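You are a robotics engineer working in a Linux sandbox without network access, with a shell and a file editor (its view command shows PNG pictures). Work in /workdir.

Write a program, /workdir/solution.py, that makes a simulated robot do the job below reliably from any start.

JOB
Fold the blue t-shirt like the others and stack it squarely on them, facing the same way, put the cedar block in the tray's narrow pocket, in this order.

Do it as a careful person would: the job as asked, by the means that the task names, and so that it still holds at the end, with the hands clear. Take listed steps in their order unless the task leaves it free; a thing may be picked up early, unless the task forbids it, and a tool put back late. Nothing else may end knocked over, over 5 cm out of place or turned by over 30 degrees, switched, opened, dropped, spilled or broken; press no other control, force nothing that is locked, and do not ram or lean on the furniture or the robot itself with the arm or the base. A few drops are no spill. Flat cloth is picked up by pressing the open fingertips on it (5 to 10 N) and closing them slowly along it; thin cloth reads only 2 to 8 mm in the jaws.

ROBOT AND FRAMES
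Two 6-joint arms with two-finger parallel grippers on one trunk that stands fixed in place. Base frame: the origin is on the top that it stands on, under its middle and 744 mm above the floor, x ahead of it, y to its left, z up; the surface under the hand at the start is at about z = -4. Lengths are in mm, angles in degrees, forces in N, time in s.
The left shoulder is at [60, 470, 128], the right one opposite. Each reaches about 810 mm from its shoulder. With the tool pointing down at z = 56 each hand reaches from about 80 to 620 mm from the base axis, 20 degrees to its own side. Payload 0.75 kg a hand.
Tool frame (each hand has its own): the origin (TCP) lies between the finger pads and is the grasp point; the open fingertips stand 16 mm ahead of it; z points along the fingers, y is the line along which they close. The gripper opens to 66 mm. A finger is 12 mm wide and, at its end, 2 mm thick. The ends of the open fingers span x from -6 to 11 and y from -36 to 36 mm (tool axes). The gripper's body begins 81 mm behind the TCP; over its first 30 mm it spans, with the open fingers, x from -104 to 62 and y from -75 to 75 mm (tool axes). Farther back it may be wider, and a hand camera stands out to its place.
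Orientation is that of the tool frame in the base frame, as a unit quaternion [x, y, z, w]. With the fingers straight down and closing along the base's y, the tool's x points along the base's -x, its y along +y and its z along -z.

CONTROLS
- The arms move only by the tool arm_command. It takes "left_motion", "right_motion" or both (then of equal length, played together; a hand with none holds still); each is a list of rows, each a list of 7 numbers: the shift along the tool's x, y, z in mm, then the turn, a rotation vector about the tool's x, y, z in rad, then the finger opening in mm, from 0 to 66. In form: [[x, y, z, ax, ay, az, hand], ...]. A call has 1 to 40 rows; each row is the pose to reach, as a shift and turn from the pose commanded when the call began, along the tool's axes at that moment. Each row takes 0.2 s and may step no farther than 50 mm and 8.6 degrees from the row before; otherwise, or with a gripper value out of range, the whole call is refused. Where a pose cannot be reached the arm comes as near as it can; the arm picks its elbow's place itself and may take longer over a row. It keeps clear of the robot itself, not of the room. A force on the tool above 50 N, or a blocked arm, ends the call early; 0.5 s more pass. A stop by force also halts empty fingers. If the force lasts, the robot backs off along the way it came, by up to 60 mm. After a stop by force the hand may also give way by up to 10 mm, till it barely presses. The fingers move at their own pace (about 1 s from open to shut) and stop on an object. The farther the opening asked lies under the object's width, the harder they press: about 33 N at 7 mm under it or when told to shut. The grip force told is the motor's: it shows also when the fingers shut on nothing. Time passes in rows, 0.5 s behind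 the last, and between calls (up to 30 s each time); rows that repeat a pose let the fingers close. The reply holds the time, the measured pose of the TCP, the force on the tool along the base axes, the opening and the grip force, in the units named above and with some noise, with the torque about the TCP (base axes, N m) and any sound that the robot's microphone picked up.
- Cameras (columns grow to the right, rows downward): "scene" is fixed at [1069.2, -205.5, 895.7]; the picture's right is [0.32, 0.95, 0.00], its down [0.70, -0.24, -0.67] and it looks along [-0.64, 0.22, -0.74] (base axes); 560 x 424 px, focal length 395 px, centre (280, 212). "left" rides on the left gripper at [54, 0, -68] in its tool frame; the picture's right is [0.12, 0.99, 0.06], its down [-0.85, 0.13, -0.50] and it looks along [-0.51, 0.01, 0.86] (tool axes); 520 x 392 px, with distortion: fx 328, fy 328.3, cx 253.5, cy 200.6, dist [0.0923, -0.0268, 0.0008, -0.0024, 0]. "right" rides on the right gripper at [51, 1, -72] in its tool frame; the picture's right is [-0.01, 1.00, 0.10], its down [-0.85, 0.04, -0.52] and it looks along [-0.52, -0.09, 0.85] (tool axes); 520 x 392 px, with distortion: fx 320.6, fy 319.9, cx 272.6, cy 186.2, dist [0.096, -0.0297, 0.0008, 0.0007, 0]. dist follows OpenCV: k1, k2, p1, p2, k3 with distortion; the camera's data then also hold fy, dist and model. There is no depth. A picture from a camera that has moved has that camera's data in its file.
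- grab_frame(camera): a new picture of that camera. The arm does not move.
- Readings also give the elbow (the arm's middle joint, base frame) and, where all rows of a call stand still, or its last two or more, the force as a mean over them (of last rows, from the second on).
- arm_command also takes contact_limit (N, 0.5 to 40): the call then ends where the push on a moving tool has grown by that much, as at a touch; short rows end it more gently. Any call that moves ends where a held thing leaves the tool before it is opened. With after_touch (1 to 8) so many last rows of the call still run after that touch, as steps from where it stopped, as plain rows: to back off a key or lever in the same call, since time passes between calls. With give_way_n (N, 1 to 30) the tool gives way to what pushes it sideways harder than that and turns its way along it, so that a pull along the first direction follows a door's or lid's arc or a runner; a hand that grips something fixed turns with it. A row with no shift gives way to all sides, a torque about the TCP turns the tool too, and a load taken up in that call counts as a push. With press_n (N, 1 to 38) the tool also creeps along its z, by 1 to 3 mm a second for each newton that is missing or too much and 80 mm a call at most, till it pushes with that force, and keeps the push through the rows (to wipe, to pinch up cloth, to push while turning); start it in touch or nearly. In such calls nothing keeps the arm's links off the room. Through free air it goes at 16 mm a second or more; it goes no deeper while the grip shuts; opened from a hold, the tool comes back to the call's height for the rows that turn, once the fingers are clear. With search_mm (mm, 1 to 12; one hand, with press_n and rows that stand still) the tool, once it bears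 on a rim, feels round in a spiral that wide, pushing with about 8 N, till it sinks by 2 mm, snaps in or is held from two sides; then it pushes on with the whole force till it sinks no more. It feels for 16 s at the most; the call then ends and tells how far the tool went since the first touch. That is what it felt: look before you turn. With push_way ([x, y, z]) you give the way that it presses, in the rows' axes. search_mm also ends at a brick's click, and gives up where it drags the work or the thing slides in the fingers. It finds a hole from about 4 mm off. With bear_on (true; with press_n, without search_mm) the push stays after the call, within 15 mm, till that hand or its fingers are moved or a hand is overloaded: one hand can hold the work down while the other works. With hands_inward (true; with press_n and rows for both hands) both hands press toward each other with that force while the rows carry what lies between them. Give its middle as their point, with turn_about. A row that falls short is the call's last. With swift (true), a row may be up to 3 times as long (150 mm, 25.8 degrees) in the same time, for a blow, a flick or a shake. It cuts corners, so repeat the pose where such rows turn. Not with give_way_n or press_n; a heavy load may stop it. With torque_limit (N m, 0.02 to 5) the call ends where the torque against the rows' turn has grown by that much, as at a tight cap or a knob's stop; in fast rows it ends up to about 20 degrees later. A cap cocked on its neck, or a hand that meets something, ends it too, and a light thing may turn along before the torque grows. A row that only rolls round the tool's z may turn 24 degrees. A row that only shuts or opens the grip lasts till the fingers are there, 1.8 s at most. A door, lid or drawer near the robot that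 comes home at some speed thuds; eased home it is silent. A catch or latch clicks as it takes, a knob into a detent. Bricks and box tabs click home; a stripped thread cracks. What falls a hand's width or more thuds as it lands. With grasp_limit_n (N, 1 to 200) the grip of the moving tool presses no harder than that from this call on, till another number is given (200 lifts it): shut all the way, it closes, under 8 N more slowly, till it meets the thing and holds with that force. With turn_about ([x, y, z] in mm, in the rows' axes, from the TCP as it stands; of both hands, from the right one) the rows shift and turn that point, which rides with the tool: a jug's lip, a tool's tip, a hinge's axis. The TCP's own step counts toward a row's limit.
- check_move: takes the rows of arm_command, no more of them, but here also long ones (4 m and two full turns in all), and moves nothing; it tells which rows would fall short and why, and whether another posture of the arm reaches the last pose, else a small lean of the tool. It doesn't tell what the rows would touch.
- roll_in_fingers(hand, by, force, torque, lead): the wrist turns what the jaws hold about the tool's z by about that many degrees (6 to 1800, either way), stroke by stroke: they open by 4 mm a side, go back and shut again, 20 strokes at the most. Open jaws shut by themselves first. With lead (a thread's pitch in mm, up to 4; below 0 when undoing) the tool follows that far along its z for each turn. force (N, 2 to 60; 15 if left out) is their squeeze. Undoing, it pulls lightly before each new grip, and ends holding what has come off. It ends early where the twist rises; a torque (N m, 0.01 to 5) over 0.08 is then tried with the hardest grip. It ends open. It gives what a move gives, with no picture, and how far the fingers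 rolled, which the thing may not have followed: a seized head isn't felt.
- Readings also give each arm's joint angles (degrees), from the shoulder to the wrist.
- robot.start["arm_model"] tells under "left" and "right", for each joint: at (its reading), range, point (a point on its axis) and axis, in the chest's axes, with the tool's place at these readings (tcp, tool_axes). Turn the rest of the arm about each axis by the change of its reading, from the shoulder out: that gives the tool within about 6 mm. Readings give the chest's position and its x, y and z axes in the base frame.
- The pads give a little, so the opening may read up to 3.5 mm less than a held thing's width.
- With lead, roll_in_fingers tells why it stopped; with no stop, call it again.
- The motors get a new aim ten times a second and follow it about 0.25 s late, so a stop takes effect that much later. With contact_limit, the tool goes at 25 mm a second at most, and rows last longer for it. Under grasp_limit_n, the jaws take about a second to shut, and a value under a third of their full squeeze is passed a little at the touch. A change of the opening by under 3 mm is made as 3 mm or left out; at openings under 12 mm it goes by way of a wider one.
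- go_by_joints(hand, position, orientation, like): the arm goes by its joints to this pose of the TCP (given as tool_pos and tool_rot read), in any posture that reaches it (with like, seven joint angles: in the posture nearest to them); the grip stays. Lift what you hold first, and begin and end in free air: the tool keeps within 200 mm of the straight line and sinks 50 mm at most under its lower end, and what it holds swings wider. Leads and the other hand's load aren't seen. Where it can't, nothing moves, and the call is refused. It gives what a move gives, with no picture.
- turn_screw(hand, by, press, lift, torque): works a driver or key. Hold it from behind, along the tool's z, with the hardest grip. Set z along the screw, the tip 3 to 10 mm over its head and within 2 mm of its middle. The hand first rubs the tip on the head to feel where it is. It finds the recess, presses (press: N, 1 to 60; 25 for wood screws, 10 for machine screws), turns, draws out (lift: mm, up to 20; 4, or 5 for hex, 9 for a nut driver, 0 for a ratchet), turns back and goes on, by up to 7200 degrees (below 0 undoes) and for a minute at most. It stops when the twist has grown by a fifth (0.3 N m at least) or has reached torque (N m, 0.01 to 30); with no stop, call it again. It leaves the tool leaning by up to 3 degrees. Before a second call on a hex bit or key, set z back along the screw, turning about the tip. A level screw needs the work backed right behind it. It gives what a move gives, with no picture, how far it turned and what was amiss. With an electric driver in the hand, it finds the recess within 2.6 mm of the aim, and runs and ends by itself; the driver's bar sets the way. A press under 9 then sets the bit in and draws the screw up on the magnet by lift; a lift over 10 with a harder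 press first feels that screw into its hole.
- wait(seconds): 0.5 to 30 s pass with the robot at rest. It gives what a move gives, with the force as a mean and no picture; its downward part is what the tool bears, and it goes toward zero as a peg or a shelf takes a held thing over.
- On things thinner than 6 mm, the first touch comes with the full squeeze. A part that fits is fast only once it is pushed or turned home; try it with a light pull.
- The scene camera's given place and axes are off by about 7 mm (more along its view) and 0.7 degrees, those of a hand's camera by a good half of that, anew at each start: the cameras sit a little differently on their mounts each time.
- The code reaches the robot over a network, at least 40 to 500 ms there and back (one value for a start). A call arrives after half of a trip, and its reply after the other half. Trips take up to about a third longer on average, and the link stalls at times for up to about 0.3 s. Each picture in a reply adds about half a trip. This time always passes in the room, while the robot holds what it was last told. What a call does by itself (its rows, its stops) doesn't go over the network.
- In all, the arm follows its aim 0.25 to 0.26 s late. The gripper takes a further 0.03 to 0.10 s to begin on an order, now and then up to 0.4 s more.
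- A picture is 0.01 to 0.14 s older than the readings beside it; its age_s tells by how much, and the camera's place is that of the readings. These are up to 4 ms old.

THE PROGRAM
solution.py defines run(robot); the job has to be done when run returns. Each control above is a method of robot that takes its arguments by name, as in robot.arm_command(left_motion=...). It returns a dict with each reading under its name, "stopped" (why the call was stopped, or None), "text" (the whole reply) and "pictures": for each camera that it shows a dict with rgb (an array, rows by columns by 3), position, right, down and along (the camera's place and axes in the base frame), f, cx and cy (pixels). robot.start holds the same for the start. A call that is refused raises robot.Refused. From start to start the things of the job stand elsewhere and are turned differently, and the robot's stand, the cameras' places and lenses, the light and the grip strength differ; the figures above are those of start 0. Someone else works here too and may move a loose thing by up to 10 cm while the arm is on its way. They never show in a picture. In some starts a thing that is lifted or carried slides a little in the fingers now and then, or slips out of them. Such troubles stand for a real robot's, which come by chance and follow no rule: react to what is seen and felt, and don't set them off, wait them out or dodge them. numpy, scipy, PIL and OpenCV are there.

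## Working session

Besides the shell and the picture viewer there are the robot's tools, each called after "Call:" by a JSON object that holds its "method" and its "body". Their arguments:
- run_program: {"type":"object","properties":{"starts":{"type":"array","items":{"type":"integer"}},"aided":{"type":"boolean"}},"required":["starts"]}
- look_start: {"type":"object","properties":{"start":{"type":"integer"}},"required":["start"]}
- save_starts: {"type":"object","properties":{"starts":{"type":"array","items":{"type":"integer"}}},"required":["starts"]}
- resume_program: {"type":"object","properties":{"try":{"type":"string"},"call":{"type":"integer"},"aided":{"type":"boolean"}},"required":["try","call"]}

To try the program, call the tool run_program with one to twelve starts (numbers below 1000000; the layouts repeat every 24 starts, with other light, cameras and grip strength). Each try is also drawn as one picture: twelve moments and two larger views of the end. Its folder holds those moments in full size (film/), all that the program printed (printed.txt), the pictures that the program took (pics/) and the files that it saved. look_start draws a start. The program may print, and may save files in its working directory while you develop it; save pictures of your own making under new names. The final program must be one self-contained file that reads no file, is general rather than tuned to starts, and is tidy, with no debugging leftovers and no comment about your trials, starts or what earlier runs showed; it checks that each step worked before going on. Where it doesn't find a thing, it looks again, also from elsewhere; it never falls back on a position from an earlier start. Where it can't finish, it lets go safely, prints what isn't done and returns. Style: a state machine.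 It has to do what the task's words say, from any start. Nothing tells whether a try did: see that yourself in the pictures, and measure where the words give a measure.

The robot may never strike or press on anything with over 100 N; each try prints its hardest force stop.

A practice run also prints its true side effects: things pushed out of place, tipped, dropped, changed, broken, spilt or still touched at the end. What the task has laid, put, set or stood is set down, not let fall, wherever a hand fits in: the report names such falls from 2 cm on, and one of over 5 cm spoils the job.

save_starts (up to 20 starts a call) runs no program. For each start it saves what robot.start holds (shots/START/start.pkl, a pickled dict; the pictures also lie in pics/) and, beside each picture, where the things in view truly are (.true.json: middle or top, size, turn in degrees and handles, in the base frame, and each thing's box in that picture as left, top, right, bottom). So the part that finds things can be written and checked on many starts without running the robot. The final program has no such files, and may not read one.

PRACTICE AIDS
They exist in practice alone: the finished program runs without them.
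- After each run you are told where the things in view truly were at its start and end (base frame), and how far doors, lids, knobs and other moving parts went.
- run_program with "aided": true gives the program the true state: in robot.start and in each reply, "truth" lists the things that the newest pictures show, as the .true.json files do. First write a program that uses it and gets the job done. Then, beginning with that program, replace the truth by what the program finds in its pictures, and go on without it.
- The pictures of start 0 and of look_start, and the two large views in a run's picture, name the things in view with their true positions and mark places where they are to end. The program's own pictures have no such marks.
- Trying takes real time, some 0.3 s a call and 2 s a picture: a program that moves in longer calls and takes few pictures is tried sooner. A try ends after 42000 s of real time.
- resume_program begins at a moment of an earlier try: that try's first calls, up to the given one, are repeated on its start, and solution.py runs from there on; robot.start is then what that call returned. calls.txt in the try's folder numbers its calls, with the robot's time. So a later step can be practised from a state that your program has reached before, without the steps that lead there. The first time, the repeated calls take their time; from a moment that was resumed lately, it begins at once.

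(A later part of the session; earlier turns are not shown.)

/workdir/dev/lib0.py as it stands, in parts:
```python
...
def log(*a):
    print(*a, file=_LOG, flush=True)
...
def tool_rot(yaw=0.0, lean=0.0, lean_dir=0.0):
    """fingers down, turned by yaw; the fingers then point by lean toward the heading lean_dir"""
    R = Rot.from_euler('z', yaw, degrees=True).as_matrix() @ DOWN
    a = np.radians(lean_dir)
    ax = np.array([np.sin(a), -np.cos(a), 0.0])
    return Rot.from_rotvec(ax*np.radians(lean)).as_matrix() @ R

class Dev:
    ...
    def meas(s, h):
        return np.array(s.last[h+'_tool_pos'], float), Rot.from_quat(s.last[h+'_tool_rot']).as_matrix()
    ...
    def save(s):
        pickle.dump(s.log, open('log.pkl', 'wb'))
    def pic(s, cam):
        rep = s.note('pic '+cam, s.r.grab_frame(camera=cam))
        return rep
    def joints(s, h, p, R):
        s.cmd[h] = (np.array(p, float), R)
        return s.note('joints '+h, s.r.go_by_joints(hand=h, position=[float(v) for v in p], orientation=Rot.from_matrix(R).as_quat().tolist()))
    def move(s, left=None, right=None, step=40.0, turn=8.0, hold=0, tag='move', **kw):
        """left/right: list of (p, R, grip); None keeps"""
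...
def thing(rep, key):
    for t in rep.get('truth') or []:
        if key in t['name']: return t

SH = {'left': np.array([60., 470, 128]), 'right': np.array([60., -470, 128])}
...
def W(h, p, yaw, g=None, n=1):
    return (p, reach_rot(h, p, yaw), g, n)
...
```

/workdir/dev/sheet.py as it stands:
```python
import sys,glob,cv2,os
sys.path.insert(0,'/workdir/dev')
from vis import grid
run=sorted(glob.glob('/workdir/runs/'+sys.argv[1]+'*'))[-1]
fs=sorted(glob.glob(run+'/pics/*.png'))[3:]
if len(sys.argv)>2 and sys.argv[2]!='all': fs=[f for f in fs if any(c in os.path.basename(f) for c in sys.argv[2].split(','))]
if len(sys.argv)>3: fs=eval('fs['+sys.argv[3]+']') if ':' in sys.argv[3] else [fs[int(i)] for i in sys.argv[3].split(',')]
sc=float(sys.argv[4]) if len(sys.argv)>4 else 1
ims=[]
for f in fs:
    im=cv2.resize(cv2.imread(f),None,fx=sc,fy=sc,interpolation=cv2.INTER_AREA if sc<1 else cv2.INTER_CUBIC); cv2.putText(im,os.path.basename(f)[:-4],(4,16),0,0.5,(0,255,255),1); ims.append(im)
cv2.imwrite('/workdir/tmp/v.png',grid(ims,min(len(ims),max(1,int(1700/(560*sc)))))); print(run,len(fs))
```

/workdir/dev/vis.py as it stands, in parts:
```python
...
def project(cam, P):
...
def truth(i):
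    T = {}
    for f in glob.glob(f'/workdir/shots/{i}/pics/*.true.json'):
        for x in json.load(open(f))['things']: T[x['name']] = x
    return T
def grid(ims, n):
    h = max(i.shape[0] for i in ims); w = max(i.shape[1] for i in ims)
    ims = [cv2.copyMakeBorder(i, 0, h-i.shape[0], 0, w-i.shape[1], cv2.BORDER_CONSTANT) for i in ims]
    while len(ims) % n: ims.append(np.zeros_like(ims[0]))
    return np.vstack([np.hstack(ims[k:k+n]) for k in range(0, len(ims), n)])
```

Call:
{"method": "run_program", "body": {"starts": [4], "aided": true}}

```text
start 4: the program ran to its end; ended at 37 s after 24 calls; force stops 0; side effects: none; picture: runs/006_start4/film.png
truly, at the start (base frame, mm): blue whale t-shirt middle [507.0, 362.0, 27.0], its own corners (two of the hem, then the upper outer ends) [[475.0, 353.0, 5.0], [500.0, 344.0, -2.0], [559.0, 271.0, -2.0], [488.0, 464.0, -2.0]], the middle of its top edge [553.0, 375.0, -2.0], 21% lying open; cedar block middle [326.0, 426.0, 7.0], turned -29.0 degrees; tray's narrow pocket top [164.0, -270.0, 1.0], turned 86.0 degrees; folded green t-shirt middle [321.0, -283.0, 31.0]; folded yellow t-shirt middle [323.0, -280.0, 11.0]; bamboo wardrobe tray middle [288.0, -279.0, 4.0], turned 86.0 degrees
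truly, at the end (base frame, mm): blue whale t-shirt middle [402.0, 135.0, 13.0], its own corners (two of the hem, then the upper outer ends) [[425.0, 201.0, 5.0], [447.0, 126.0, -2.0], [344.0, -43.0, -2.0], [492.0, 347.0, -2.0]], the middle of its top edge [493.0, 94.0, 1.0], 38% lying open; cedar block middle [326.0, 426.0, 7.0], turned -29.0 degrees; tray's narrow pocket top [164.0, -270.0, 1.0], turned 86.0 degrees; folded green t-shirt middle [321.0, -283.0, 31.0]; folded yellow t-shirt middle [323.0, -280.0, 11.0]; bamboo wardrobe tray middle [288.0, -279.0, 4.0], turned 86.0 degrees
```

```bash
cd /workdir; python3 dev/sheet.py 006; grep -v '     r p' runs/006*/dev.txt | grep -v truth | cut -c1-150 | tail -32; grep truth runs/006*/dev.txt | tail -1
```

```text
/workdir/runs/006_start4 11
[4] move n=12 t=5.6 real=5 stop=None pics=[]
     l p=[506.8 263.6 190.2] d=[-0.2  1.6  0.2] e=[ 0.1  0.2 -0.2] F=[-6.7, 2.8, -2.0] w=66.0 g=0.1
[5] pic left t=None real=5 stop=None pics=['left']
[6] move n=23 t=10.9 real=9 stop=None pics=[]
     l p=[510.  460.4 183.8] d=[ 3.  -1.6 -6.2] e=[-0.4  0.9  0.4] F=[7.9, -0.3, 2.4] w=66.0 g=0.1
[7] pic left t=None real=10 stop=None pics=['left']
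[8] over n=9 t=13.3 real=13 stop=None pics=[]
     l p=[560.7 279.   46.7] d=[2.2 0.  4.7] e=[-0.2 -0.3 -0.3] F=[0.6, -0.5, 2.4] w=49.7 g=0.0
[9] touch n=9 t=15.8 real=35 stop=stopped in row 9 (left hand): the force on the tool changed by as much as was asked; the commanded pose now lies on 
     l p=[559.1 279.6  15.2] d=[ 2.7  0.6 13.2] e=[-0.2 -0.2 -0.2] F=[-1.4, 0.1, 1.8] w=49.7 g=0.1
[10] pinch n=10 t=24.4 real=137 stop=None pics=[]
     l p=[561.3 278.4  15.2] d=[ 4.9 -0.6  0. ] e=[-0.2 -0.4 -0.1] F=[-1.4, 0.2, 8.4] w=5.7 g=33.3
[11] pic left t=None real=138 stop=None pics=['left']
[12] move n=1 t=25.2 real=149 stop=None pics=[]
     l p=[557.2 279.9  27.2] d=[ -1.3   0.9 -22.8] e=[0.5 1.6 0.3] F=[-0.4, 0.2, -1.6] w=5.7 g=32.7
[13] pic scene t=None real=151 stop=None pics=['scene']
[14] pic left t=None real=153 stop=None pics=['left']
[15] move n=7 t=27.4 real=175 stop=None pics=[]
     l p=[489.6 176.9  29.7] d=[  3.2   3.2 -20.3] e=[ 0.8  1.  -0.3] F=[8.0, -3.8, -1.6] w=5.7 g=33.2
[16] pic scene t=None real=176 stop=None pics=['scene']
[17] move n=7 t=29.4 real=198 stop=None pics=[]
     l p=[417.5  72.6  40.1] d=[ 3.2  4.1 -9.9] e=[ 0.6  0.  -0.3] F=[-6.1, 6.1, -0.6] w=5.7 g=33.5
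[18] pic scene t=None real=199 stop=None pics=['scene']
[19] move n=7 t=31.5 real=221 stop=None pics=[]
     l p=[344.7 -34.   37.1] d=[  4.7   6.  -12.9] e=[ 1.  -0.2 -0.1] F=[-3.2, 9.5, -0.1] w=5.7 g=32.7
[20] pic scene t=None real=222 stop=None pics=['scene']
[21] move n=9 t=34.9 real=255 stop=None pics=[]
     l p=[345.8 -35.5 120.6] d=[  5.8   4.5 -29.4] e=[2.3 0.6 0.2] F=[0.7, -0.5, -3.1] w=39.8 g=0.0
[22] move n=6 t=36.7 real=257 stop=None pics=[]
     l p=[332.4  97.7 238.7] d=[  2.4  -2.3 -21.3] e=[ 1.7  0.5 -0.5] F=[0.8, -0.6, -3.2] w=65.8 g=0.2
[23] pic left t=None real=257 stop=None pics=['left']
[24] pic scene t=None real=258 stop=None pics=['scene']
     truth {'centre': [402, 135, 13], 'top_z': 55, 'own_corners': [[425, 201, 5], [447, 126, -2], [344, -43, -2], [492, 347, -2]], 'lies_open': 0.38, 'neck': [493, 94, 1]}
```

View /workdir/tmp/v.png

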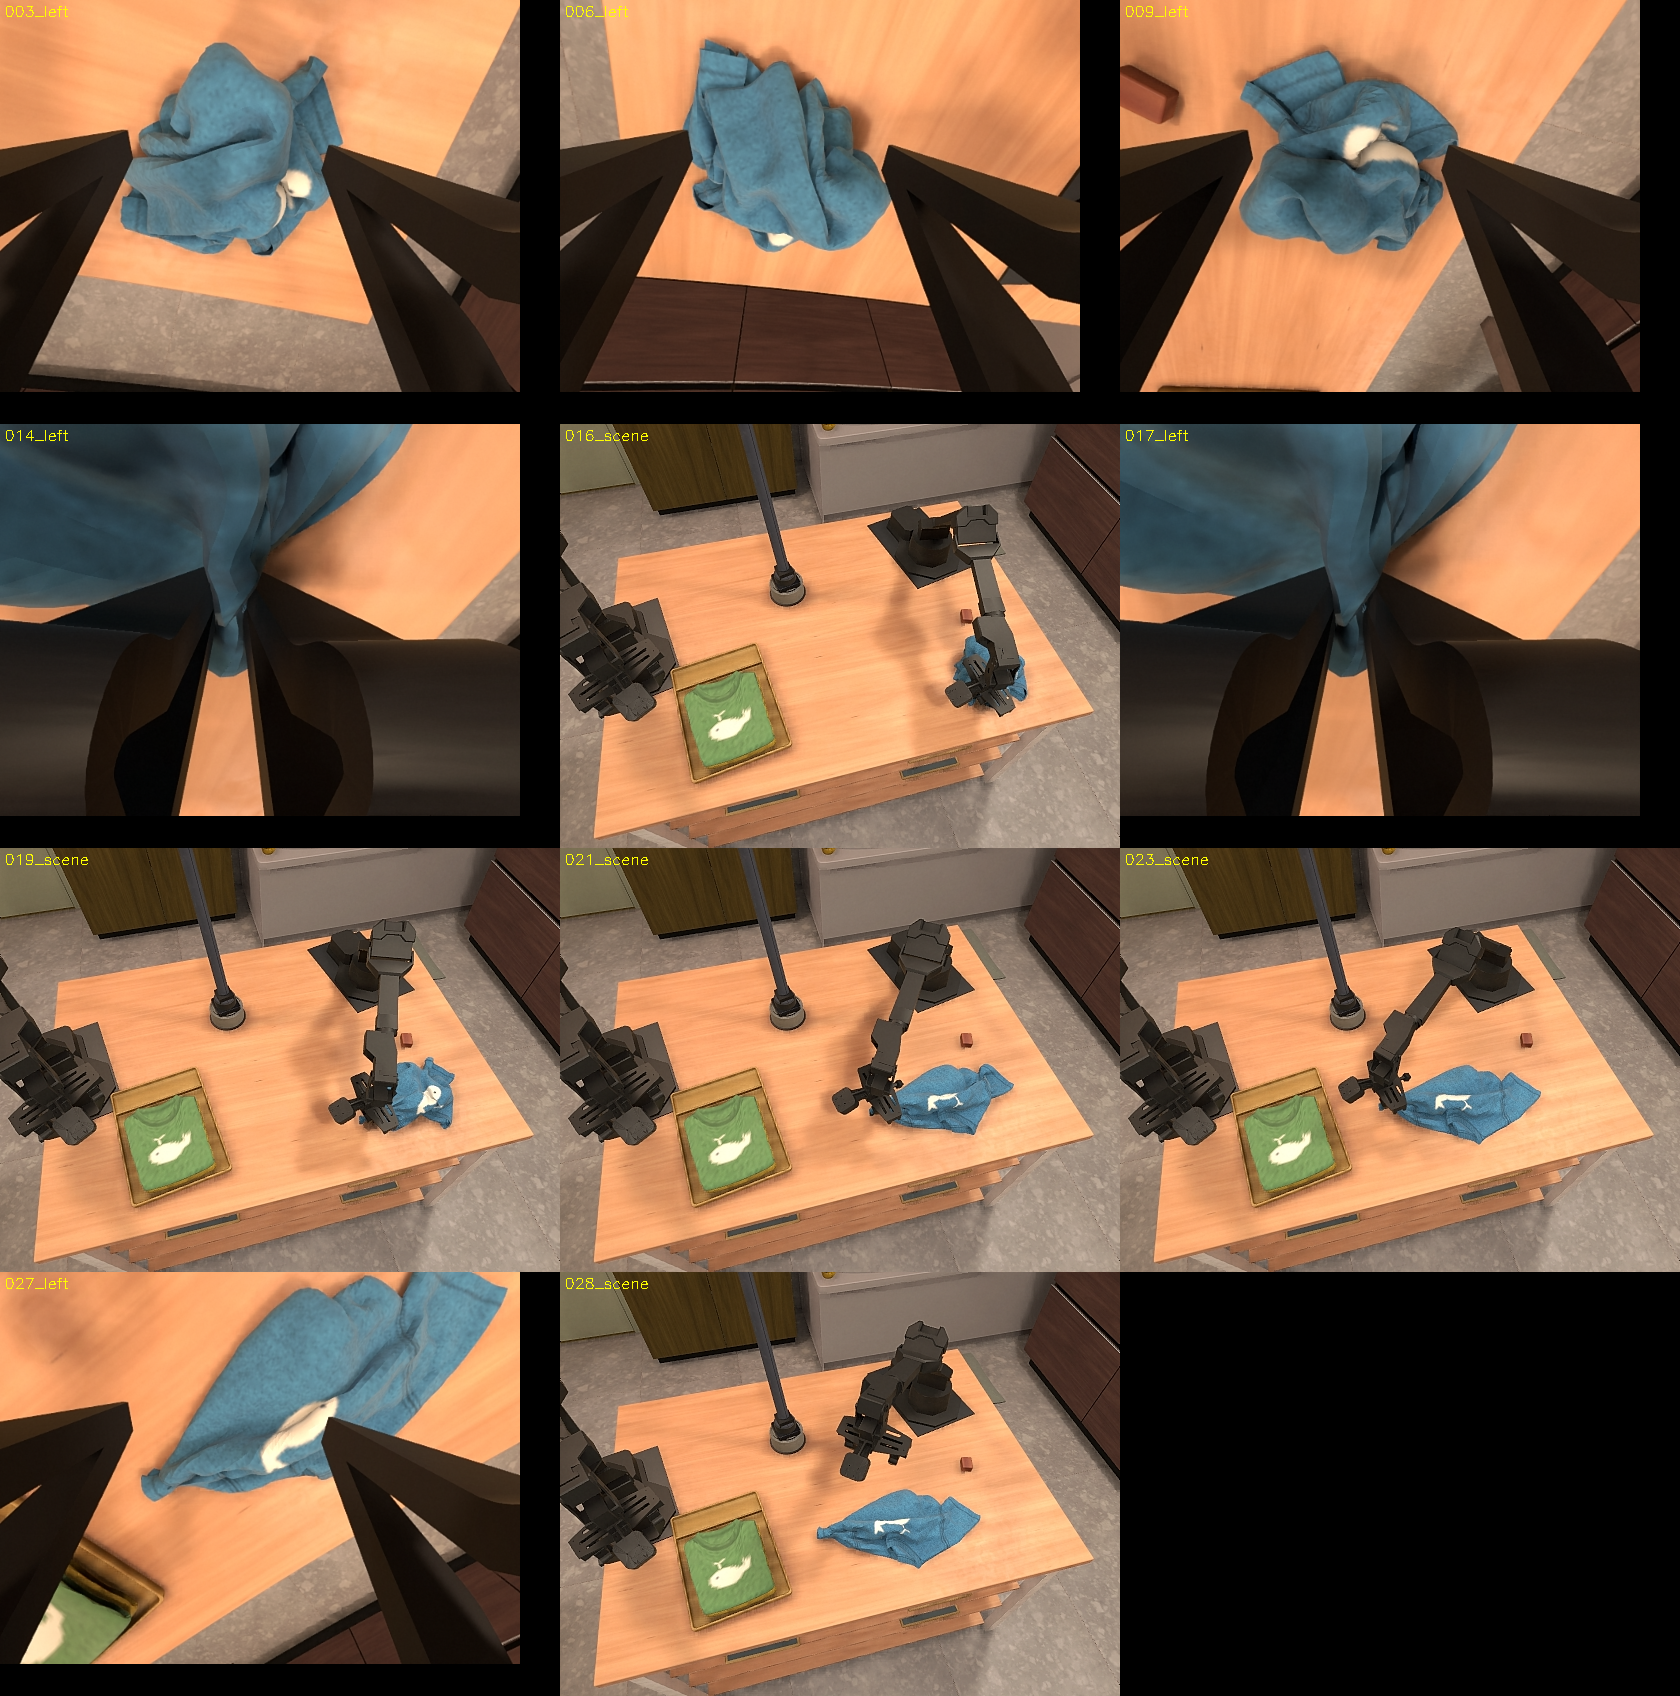

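```bash
cd /workdir; cat >> dev/lib0.py <<'E'
def pinch2(d, spec, zt, w=40, high=110, press=7, close=1):
    """spec: hand -> (xy, yaw)"""
    d.move(**{h: [W(h, [*xy, zt+high], yaw, w), W(h, [*xy, zt+60], yaw, w)] for h, (xy, yaw) in spec.items()}, tag='over')
    e = {h: d.meas(h)[0]-d.cmd[h][0] for h in spec}
    d.move(**{h: [(np.array([*xy, zt+26])-e[h], None, w, 2)] for h, (xy, yaw) in spec.items()}, tag='near')
    d.move(**{h: [(None, None, w, 5), (None, None, 0, close)] for h in spec}, press_n=press, tag='pinch')
def unit(v):
    v = np.array(v, float); return v/np.linalg.norm(v)
def head(v): return np.degrees(np.arctan2(v[1], v[0]))
E
cat > dev/e4.py <<'E'
def run(robot):
    d = Dev(robot)
    try:
        zt = -3
        d.joints('left', [400, 300, 200], tool_rot(-90))
        d.joints('right', [330, -250, 200], tool_rot(60))
        sh = thing(d.pic('scene'), 'blue')
        a, b = np.array(sh['own_corners'][2][:2]), np.array(sh['own_corners'][3][:2])
        n = np.array(sh['neck'][:2])
        ua, ub = unit(n-a), unit(n-b)
        ga = a+ua*12+np.array([-ua[1], ua[0]])*5
        gb = b+ub*15+np.array([ub[1], -ub[0]])*12
        pinch2(d, {'right': (ga, head(ua)+15), 'left': (gb, head(ub))}, zt, 44)
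        def both(x, z, half, yc=90, lean=0, n=1, g=None):
            return ([x, yc+half, z], tool_rot(-90, lean, -90), g, n), ([x, yc-half, z], tool_rot(90, lean, 90), g, n)
        def go(pts, **kw):
            d.move(left=[p[0] for p in pts], right=[p[1] for p in pts], **kw)
        go([both(380, 200, 205, 120, 20), both(330, 480, 215, 90, 50)], step=45); d.pic('scene'); d.pic('left')
        go([both(330, 480, 230, 90, 50)]); d.pic('scene')
        go([both(470, 470, 230, 90, 65), both(470, 380, 230, 90, 60)]); d.pic('scene')
        go([both(380, 250, 230, 90, 40), both(260, 130, 230, 90, 20)]); d.pic('scene')
        go([both(170, 45, 230, 90, 10), both(120, 30, 230, 90, 10)]); d.pic('scene')
        go([both(120, 25, 230, 90, 10), both(120, 25, 230, 90, 10, g=40), both(120, 120, 230, 90, 10), both(250, 250, 330, 0, 0, g=66)]); d.pic('scene'); d.pic('left'); d.pic('right')
    finally:
        d.save()
E
cat dev/lib0.py dev/e4.py > solution.py
```

```text
(no output)
```

Call:
{"method": "resume_program", "body": {"try": "006_start4", "call": 24, "aided": true}}

```text
start 4: the program ran to its end; ended at 58 s after 21 calls; force stops 0; side effects: child tee is still touched; picture: runs/007_start4/film.png
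truly, at the start (base frame, mm): blue whale t-shirt middle [507.0, 362.0, 27.0], its own corners (two of the hem, then the upper outer ends) [[475.0, 353.0, 5.0], [500.0, 344.0, -2.0], [559.0, 271.0, -2.0], [488.0, 464.0, -2.0]], the middle of its top edge [553.0, 375.0, -2.0], 21% lying open; cedar block middle [326.0, 426.0, 7.0], turned -29.0 degrees; tray's narrow pocket top [164.0, -270.0, 1.0], turned 86.0 degrees; folded green t-shirt middle [321.0, -283.0, 31.0]; folded yellow t-shirt middle [323.0, -280.0, 11.0]; bamboo wardrobe tray middle [288.0, -279.0, 4.0], turned 86.0 degrees
truly, at the end (base frame, mm): blue whale t-shirt middle [205.0, 68.0, 6.0], its own corners (two of the hem, then the upper outer ends) [[393.0, 180.0, 2.0], [361.0, -92.0, -2.0], [130.0, -141.0, 12.0], [138.0, 334.0, 9.0]], the middle of its top edge [232.0, 91.0, 2.0], 61% lying open; cedar block middle [326.0, 426.0, 7.0], turned -29.0 degrees; tray's narrow pocket top [164.0, -270.0, 1.0], turned 86.0 degrees; bamboo wardrobe tray middle [288.0, -279.0, 4.0], turned 86.0 degrees; folded green t-shirt middle [321.0, -283.0, 31.0]; folded yellow t-shirt middle [323.0, -280.0, 11.0]; tug rigging board middle [338.0, -276.0, -291.0], turned -103.0 degrees
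```

```bash
cd /workdir; cat > dev/show.sh <<'E'
#!/bin/bash
# compact dev log
python3 - "$1" <<'P'
import sys,glob,re
run=sorted(glob.glob('/workdir/runs/'+sys.argv[1]+'*'))[-1]
last={}
for l in open(run+'/dev.txt'):
    l=l.rstrip()
    if re.match(r'\[\d+\] pic',l): continue
    k=l.strip()[:3]
    key=l.split('d=')[0] if k in('l p','r p') else l
    if k in('l p','r p','tru'):
        if last.get(k)==key: continue
        last[k]=key
    print(re.sub(r' +',' ',l.replace(' stop=None pics=[]','').replace("'",''))[:170])
P
E
chmod +x dev/show.sh; dev/show.sh 007; python3 dev/sheet.py 007
```

```text
[1] joints left t=38.7 real=1
 l p=[399.9 298. 189.8] d=[ -0.1 -2. -10.2] e=[0.8 1.5 0.3] F=[5.0, -3.7, 1.2] w=65.8 g=0.0
 r p=[ 331.8 -403.5 258.4] d=[0. 0. 0.] e=[0. 0. 0.] F=[-2.1, -1.0, -1.3] w=66.0 g=0.1
 truth {centre: [402, 135, 13], top_z: 55, own_corners: [[425, 201, 5], [447, 126, -2], [344, -43, -2], [492, 347, -2]], lies_open: 0.38, neck: [493, 94, 1]}
[2] joints right t=39.9 real=2
 l p=[399.8 298.2 189.5] d=[ -0.2 -1.8 -10.5] e=[0.8 1.5 0.2] F=[5.8, -3.2, 1.1] w=65.8 g=0.0
 r p=[ 327.3 -253.7 193.3] d=[-2.7 -3.7 -6.7] e=[-1. 1. -0.8] F=[-3.4, -3.1, -1.6] w=66.0 g=0.2
[4] over n=8 t=42.2 real=4
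 l p=[478.4 331.5 53.4] d=[-1.7 -0.5 -3.6] e=[ 0.3 0.6 -0.2] F=[-0.2, -0.4, 1.6] w=44.2 g=0.2
 r p=[347.6 -33.1 52.4] d=[-1.8 -1.9 -4.6] e=[-0.7 0.4 0.3] F=[-0.5, 0.5, 1.8] w=44.5 g=0.0
[5] near n=2 t=43.1 real=8
 l p=[479.4 331.4 23.4] d=[-2.3 -1. -3.2] e=[ 0.3 0.6 -0.2] F=[0.0, -0.5, 2.9] w=44.2 g=0.0
 r p=[349.3 -30.5 22.8] d=[-2. -1.2 -4.8] e=[-0.7 0.4 0.3] F=[-0.2, 0.9, 1.8] w=44.5 g=0.1
[6] pinch n=6 t=46.3 real=36
 l p=[480.4 330.8 14.4] d=[ -1.3 -1.6 -12.2] e=[ 0.1 0.2 -0.1] F=[1.0, -1.3, 9.4] w=3.4 g=32.7
 r p=[364.5 -40. 11.4] d=[ 13.2 -10.7 -16.2] e=[-1. -0.4 -1.4] F=[3.1, -3.3, 9.4] w=5.5 g=24.0
 truth {centre: [408, 135, 13], top_z: 55, own_corners: [[425, 201, 4], [448, 126, -2], [362, -47, 3], [482, 345, 2]], lies_open: 0.37, neck: [496, 97, 1]}
[7] move n=12 t=49.2 real=69
 l p=[331.6 304.1 473.7] d=[ 1.6 -0.9 -6.3] e=[ 0.7 0.8 -0.1] F=[-3.4, -1.1, -5.2] w=3.4 g=33.1
 r p=[ 331.8 -122.1 465.2] d=[ 1.8 2.9 -14.8] e=[-1.7 1. 0.4] F=[-4.2, -2.0, -5.4] w=5.2 g=23.7
 truth {centre: [330, 56, 387], top_z: 493, own_corners: [[342, 154, 174], [303, -106, 228], [329, -122, 461], [332, 305, 454]], lies_open: 0.14, neck: [353, 85, 367]}
 truth {centre: [329, 57, 387], top_z: 493, own_corners: [[334, 156, 174], [300, -105, 228], [329, -122, 462], [332, 305, 454]], lies_open: 0.14, neck: [348, 85, 366]}
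 truth {centre: [328, 57, 387], top_z: 493, own_corners: [[326, 155, 174], [305, -107, 228], [329, -122, 462], [332, 305, 454]], lies_open: 0.14, neck: [348, 85, 367]}
[10] move n=1 t=50.3 real=82
 l p=[330.4 317.2 476.3] d=[ 0.4 -2.8 -3.7] e=[ 0.4 1.3 -0.1] F=[-3.6, -2.8, -4.9] w=3.4 g=33.4
 r p=[ 333.8 -134.1 464.8] d=[ 3.8 5.9 -15.2] e=[-1.4 1.5 0.2] F=[5.2, 7.3, 7.0] w=5.2 g=22.9
 truth {centre: [331, 61, 393], top_z: 491, own_corners: [[333, 170, 183], [324, -93, 222], [331, -134, 461], [331, 318, 456]], lies_open: 0.14, neck: [349, 87, 381]}
 truth {centre: [330, 61, 393], top_z: 491, own_corners: [[333, 170, 183], [327, -94, 223], [331, -134, 461], [331, 318, 456]], lies_open: 0.13, neck: [347, 88, 381]}
[12] move n=7 t=52.1 real=101
 l p=[470.4 315.5 466.9] d=[ 0.4 -4.5 86.9] e=[-4.7 1.3 -0.5] F=[-5.8, -2.8, -4.2] w=3.4 g=33.3
 r p=[ 466.3 -132.7 456.6] d=[-3.7 7.3 76.6] e=[3.7 1.2 0.2] F=[-5.2, 0.2, -2.5] w=5.2 g=22.4
 truth {centre: [466, 58, 388], top_z: 486, own_corners: [[473, 166, 178], [449, -97, 217], [463, -134, 455], [471, 311, 446]], lies_open: 0.13, neck: [486, 84, 377]}
 SHORT [right hand out of reach, approached as far as the arm can: row 4 (row 4: the arm is stretched; short by 3.0 mm and 0.0 degrees)]
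 truth {centre: [464, 58, 388], top_z: 486, own_corners: [[462, 167, 178], [442, -97, 218], [464, -134, 455], [471, 311, 446]], lies_open: 0.16, neck: [490, 84, 378]}
[14] move n=12 t=55.4 real=137
 l p=[266.6 320.9 124.3] d=[ 6.6 0.9 -5.7] e=[-0.3 -0.5 0.3] F=[4.5, -1.9, 0.2] w=3.4 g=32.7
 r p=[ 265.9 -138.8 124.6] d=[ 5.9 1.2 -5.4] e=[ 0.2 -0.5 -0.2] F=[3.2, 3.9, 0.3] w=5.2 g=22.9
 truth {centre: [288, 64, 63], top_z: 143, own_corners: [[402, 159, -2], [377, -98, -2], [266, -139, 117], [268, 329, 108]], lies_open: 0.35, neck: [273, 89, 23]}
 truth {centre: [288, 64, 63], top_z: 143, own_corners: [[402, 159, -2], [377, -98, -2], [266, -140, 117], [268, 329, 108]], lies_open: 0.35, neck: [279, 89, 23]}
[16] move n=6 t=57.2 real=159
 l p=[134.7 319.7 23.4] d=[14.7 -0.3 -6.6] e=[-0.1 -0.8 0.6] F=[2.6, -3.8, 0.4] w=3.4 g=33.5
 r p=[ 128.9 -135.5 27.7] d=[ 8.9 4.5 -2.3] e=[ 0.8 -1.1 -0. ] F=[0.7, 1.7, 2.5] w=5.2 g=22.9
 truth {centre: [205, 68, 7], top_z: 44, own_corners: [[393, 180, 2], [361, -92, -2], [130, -140, 18], [138, 334, 9]], lies_open: 0.61, neck: [232, 91, 2]}
 SHORT ["left hand out of reach, approached as far as the arm can: row 6 (row 6: the arm would meet the robots body; short by 6.0 mm and 0.0 degrees)"]
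[18] move n=12 t=58.1 real=171
 l p=[134.5 319.9 23.1] d=[-115.5 -10.1 -226.9] e=[-10.1 -1.1 0.6] F=[2.7, -4.0, 0.0] w=3.4 g=33.3
 r p=[ 129. -136.2 22.4] d=[-121. 193.8 -227.6] e=[10.9 -1.1 0. ] F=[-0.2, 2.1, 3.1] w=5.2 g=22.9
 truth {centre: [205, 68, 6], top_z: 38, own_corners: [[393, 180, 2], [361, -92, -2], [130, -141, 12], [138, 334, 9]], lies_open: 0.61, neck: [232, 91, 2]}
 SHORT ["left hand out of reach, approached as far as the arm can: row 1 (row 1: the arm would meet the robots body; short by 15.0 mm and 1.0 degrees)"]
/workdir/runs/007_start4 8
```

View /workdir/tmp/v.png

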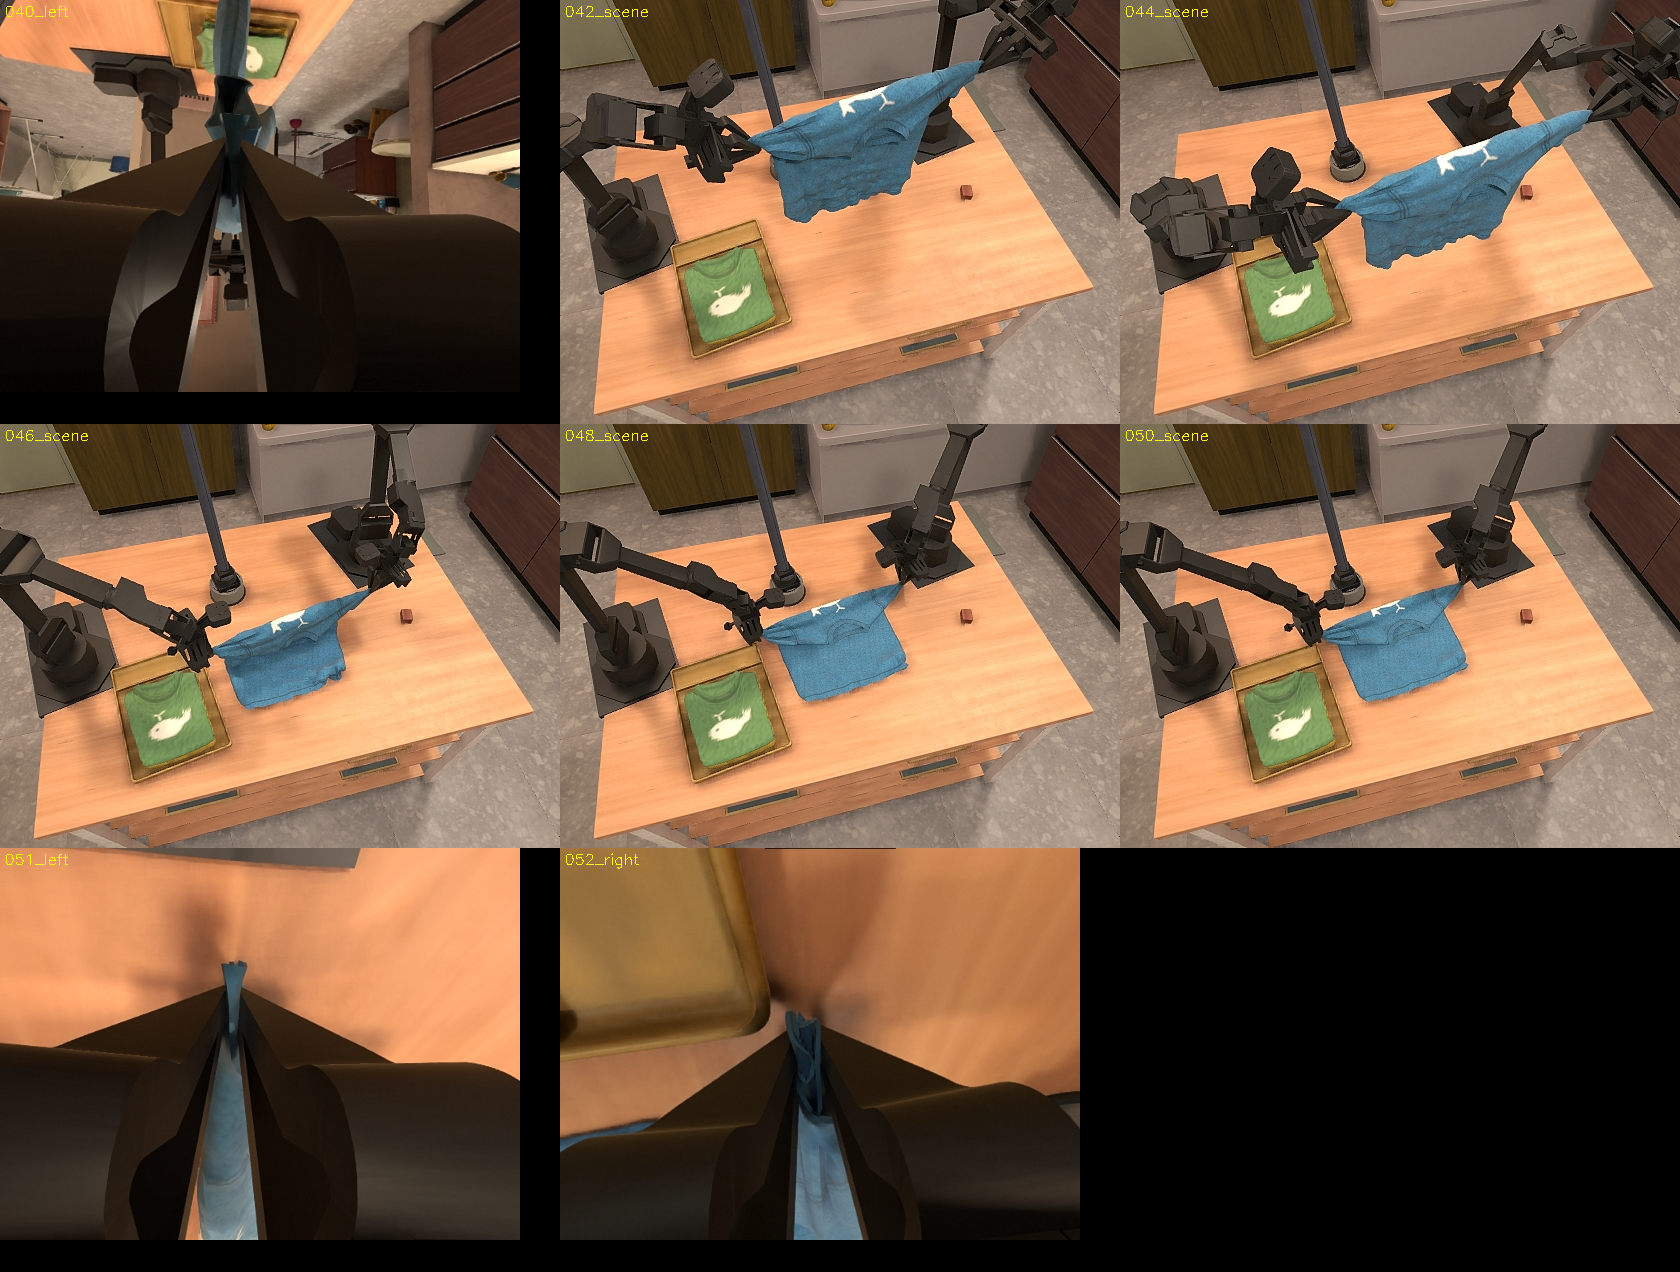

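```bash
cd /workdir; cat >> dev/lib0.py <<'E'
def pair(x, z, half, yc, lean=0, n=1, g=None):
    out = []
    for h, sg in (('left', 1), ('right', -1)):
        p = np.array([x, yc+sg*half, z], float)
        v = p-SH[h]; a = head(v)
        for L in np.arange(lean, 90, 2.0):
            R = tool_rot(-90*sg, L, a)
            if np.linalg.norm(p-200*R[:, 2]-SH[h]) < 570: break
        out.append((p, R, g, n))
    return out
def go2(d, pts, **kw):
    return d.move(left=[p[0] for p in pts], right=[p[1] for p in pts], **kw)
def look(d, c, z=300, hands=('left', 'right')):
    ways = {}
    for h in hands:
        sg = 1 if h == 'left' else -1
        ways[h] = [([c[0], c[1]+sg*170, z], tool_rot(-90*sg), 66)]
    d.move(**ways, step=48, tag='look')
    for h in hands: d.pic(h)
    return d.pic('scene')
E
cat > dev/e5.py <<'E'
def run(robot):
    d = Dev(robot)
    try:
        zt = -3; yc = 110
        d.joints('left', [400, 300, 200], tool_rot(-90))
        d.joints('right', [330, -250, 200], tool_rot(60))
        sh = thing(d.pic('scene'), 'blue')
        a, b = np.array(sh['own_corners'][2][:2]), np.array(sh['own_corners'][3][:2])
        n = np.array(sh['neck'][:2])
        ua, ub = unit(n-a), unit(n-b)
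        ga = a+ua*12+np.array([-ua[1], ua[0]])*5
        gb = b+ub*15+np.array([ub[1], -ub[0]])*12
        pinch2(d, {'right': (ga, head(ua)+15), 'left': (gb, head(ub))}, zt, 44)
        go2(d, [pair(400, 200, 205, yc), pair(450, 350, 228, yc)], step=45); d.pic('scene')
        go2(d, [pair(470, 290, 228, yc), pair(400, 200, 228, yc), pair(270, 70, 228, yc), pair(200, 25, 228, yc), pair(200, 25, 228, yc, g=40), pair(210, 100, 235, yc)], step=45)
        sh = thing(look(d, (300, yc)), 'blue')
        a, b = np.array(sh['own_corners'][0][:2]), np.array(sh['own_corners'][1][:2])
        pinch2(d, {'left': (a+[-12, -14], -90), 'right': (b+[-12, 14], 90)}, zt, 44)
        go2(d, [pair(400, 130, 130, yc), pair(300, 270, 130, yc), pair(210, 320, 130, yc)], step=45); d.pic('scene')
        go2(d, [pair(200, 360, 130, yc)], step=45); d.pic('scene')
        go2(d, [pair(300, 240, 130, yc), pair(420, 100, 130, yc), pair(490, 25, 130, yc), pair(490, 25, 130, yc, g=40), pair(490, 90, 135, yc)], step=45)
        look(d, (300, yc))
    finally:
        d.save()
E
cat dev/lib0.py dev/e5.py > solution.py; sed -i 's/^fs=sorted(glob.glob(run+.\/pics\/\*.png.))\[3:\]/fs=[f for f in sorted(glob.glob(run+"\/pics\/*.png")) if "\/000_" not in f]/' dev/sheet.py; ls runs/007*/pics | head -8
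```

```text
030_scene.json
030_scene.png
033_scene.json
033_scene.png
039_scene.json
039_scene.png
040_left.json
040_left.png
```

Call:
{"method": "resume_program", "body": {"try": "006_start4", "call": 24, "aided": true}}

```text
start 4: the program ran to its end; ended at 71 s after 25 calls; force stops 0; side effects: none; picture: runs/008_start4/film.png
truly, at the start (base frame, mm): blue whale t-shirt middle [507.0, 362.0, 27.0], its own corners (two of the hem, then the upper outer ends) [[475.0, 353.0, 5.0], [500.0, 344.0, -2.0], [559.0, 271.0, -2.0], [488.0, 464.0, -2.0]], the middle of its top edge [553.0, 375.0, -2.0], 21% lying open; cedar block middle [326.0, 426.0, 7.0], turned -29.0 degrees; tray's narrow pocket top [164.0, -270.0, 1.0], turned 86.0 degrees; folded green t-shirt middle [321.0, -283.0, 31.0]; folded yellow t-shirt middle [323.0, -280.0, 11.0]; bamboo wardrobe tray middle [288.0, -279.0, 4.0], turned 86.0 degrees
truly, at the end (base frame, mm): blue whale t-shirt middle [325.0, 156.0, 5.0], its own corners (two of the hem, then the upper outer ends) [[473.0, 260.0, 0.0], [511.0, -22.0, -2.0], [187.0, -30.0, -2.0], [239.0, 318.0, -2.0]], the middle of its top edge [199.0, 199.0, -1.0], 70% lying open; cedar block middle [326.0, 426.0, 7.0], turned -29.0 degrees; tray's narrow pocket top [164.0, -270.0, 1.0], turned 86.0 degrees; folded green t-shirt middle [321.0, -283.0, 31.0]; folded yellow t-shirt middle [323.0, -280.0, 11.0]; bamboo wardrobe tray middle [288.0, -279.0, 4.0], turned 86.0 degrees
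```

```bash
cd /workdir; dev/show.sh 008 | grep -v ' [lr] p' ; python3 dev/sheet.py 008 all -9:
```

```text
[1] joints left t=38.6 real=2
 truth {centre: [402, 135, 13], top_z: 55, own_corners: [[425, 201, 5], [447, 126, -2], [344, -43, -2], [492, 347, -2]], lies_open: 0.38, neck: [493, 94, 1]}
[2] joints right t=39.9 real=3
[4] over n=8 t=42.1 real=5
[5] near n=2 t=43.1 real=9
[6] pinch n=6 t=46.3 real=44
 truth {centre: [408, 134, 13], top_z: 55, own_corners: [[425, 201, 4], [448, 126, -2], [363, -48, 3], [482, 345, 4]], lies_open: 0.37, neck: [496, 97, 1]}
[7] move n=10 t=48.8 real=74
 truth {centre: [450, 87, 246], top_z: 346, own_corners: [[458, 192, 38], [460, -67, 79], [452, -114, 320], [451, 346, 331]], lies_open: 0.14, neck: [472, 110, 228]}
 truth {centre: [450, 87, 246], top_z: 346, own_corners: [[455, 194, 38], [465, -67, 79], [452, -114, 320], [451, 346, 331]], lies_open: 0.14, neck: [472, 110, 227]}
[9] move n=16 t=53.1 real=119
 truth {centre: [284, 82, 3], top_z: 25, own_corners: [[425, 175, -2], [449, -71, -2], [210, -126, 2], [210, 335, 8]], lies_open: 0.61, neck: [314, 103, 2]}
[10] look n=5 t=54.8 real=125
[14] over n=9 t=57.4 real=129
[15] near n=2 t=58.5 real=135
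 truth {centre: [284, 81, 2], top_z: 25, own_corners: [[425, 175, -2], [449, -71, -2], [210, -126, 2], [210, 335, 8]], lies_open: 0.62, neck: [313, 103, 2]}
[16] pinch n=6 t=61.1 real=162
 truth {centre: [300, 80, 3], top_z: 31, own_corners: [[419, 181, -2], [440, -63, 9], [231, -128, 1], [218, 332, 7]], lies_open: 0.58, neck: [332, 101, 2]}
[17] move n=11 t=63.8 real=191
 truth {centre: [216, 157, 133], top_z: 317, own_corners: [[215, 260, 291], [210, -21, 299], [229, -34, -2], [155, 350, 45]], lies_open: 0.19, neck: [210, 192, 2]}
 truth {centre: [213, 156, 133], top_z: 317, own_corners: [[215, 260, 291], [210, -21, 299], [229, -34, -2], [143, 341, 31]], lies_open: 0.18, neck: [210, 192, 2]}
[19] move n=2 t=64.9 real=199
 truth {centre: [197, 160, 170], top_z: 359, own_corners: [[203, 263, 335], [200, -20, 342], [180, -25, 15], [170, 307, 60]], lies_open: 0.12, neck: [203, 197, -2]}
 truth {centre: [196, 160, 170], top_z: 359, own_corners: [[203, 263, 335], [200, -20, 342], [177, -24, 14], [169, 306, 59]], lies_open: 0.12, neck: [203, 197, -2]}
[21] move n=15 t=69.2 real=237
 truth {centre: [325, 156, 5], top_z: 38, own_corners: [[473, 260, 0], [511, -22, -2], [187, -30, -2], [239, 318, -2]], lies_open: 0.7, neck: [199, 199, -1]}
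[22] look n=6 t=70.9 real=239
/workdir/runs/008_start4 9
```

View /workdir/tmp/v.png

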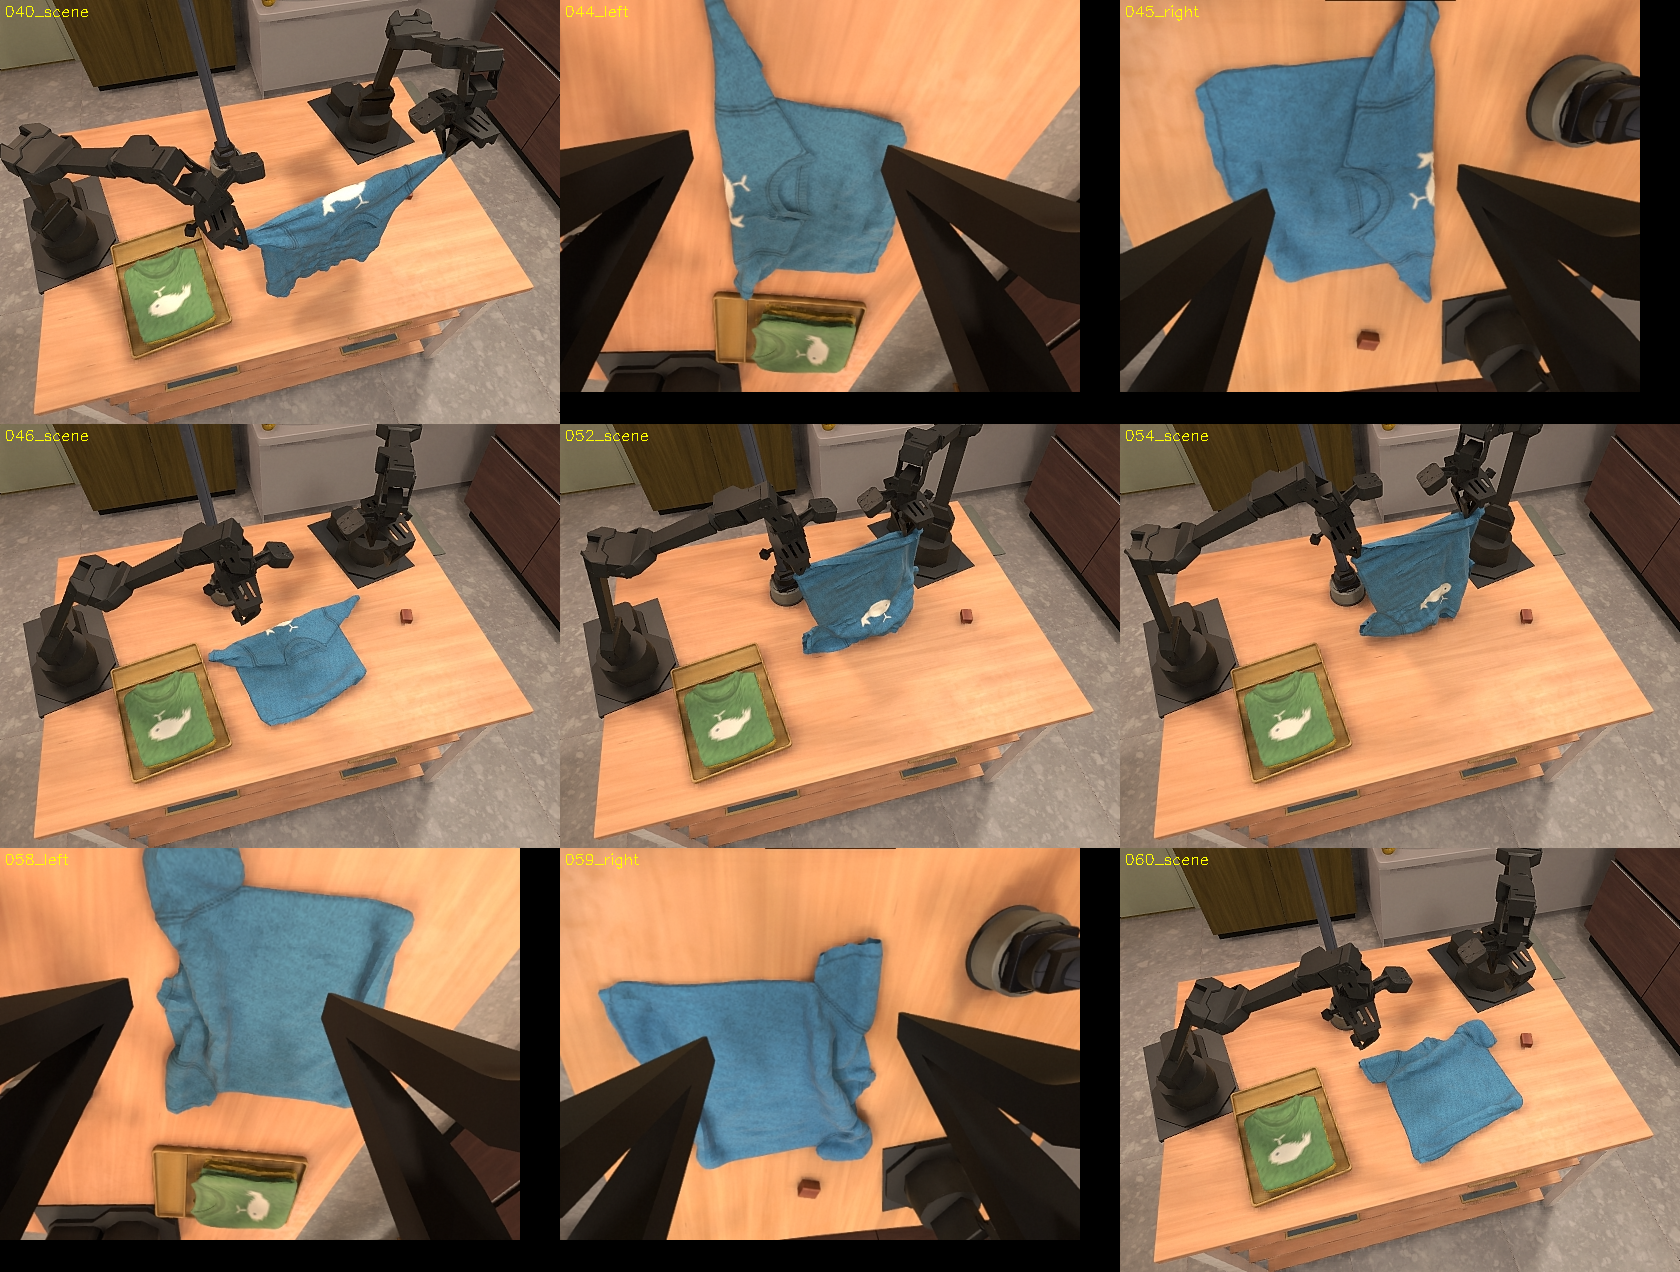

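```bash
cd /workdir; cat > tmp/c.py <<'E'
import sys; sys.path.insert(0,'dev')
from vis import *
ims=[]
def draw(cam,T):
    im=cam['rgb'][...,::-1].copy()
    for t in T:
        P=[]
        if 'blue' in t['name']: P=t['own_corners']+[t['neck']]
        if 'cedar' in t['name'] or 'bamboo' in t['name']:
            a=np.radians(t['yaw']); u=np.array([np.cos(a),np.sin(a),0]); v=np.array([-u[1],u[0],0])
            P=[np.array(t['centre'])+u*t['size'][0]/2*i+v*t['size'][1]/2*j+[0,0,t['size'][2]/2] for i in(-1,1) for j in(-1,1)]
        for p in (project(cam,np.array(P)) if len(P) else []): cv2.circle(im,(int(p[0]),int(p[1])),3,(255,0,255),-1)
    return im
L=pickle.load(open('runs/008_start4/log.pkl','rb'))
for tag,r,c in L:
    if tag in('pic left','pic right'):
        ims.append(draw(list(r['pictures'].values())[0],r['truth']))
ims=ims[2:]
for i in (0,3,9,10,17):
    d=pickle.load(open(f'shots/{i}/start.pkl','rb'))
    for h in('left','right'): ims.append(draw(d['pictures'][h],truth(i).values()))
cv2.imwrite('tmp/v.png',cv2.resize(grid(ims,4),None,fx=.75,fy=.75,interpolation=cv2.INTER_AREA))
E
python3 tmp/c.py
```

```text
(no output)
```

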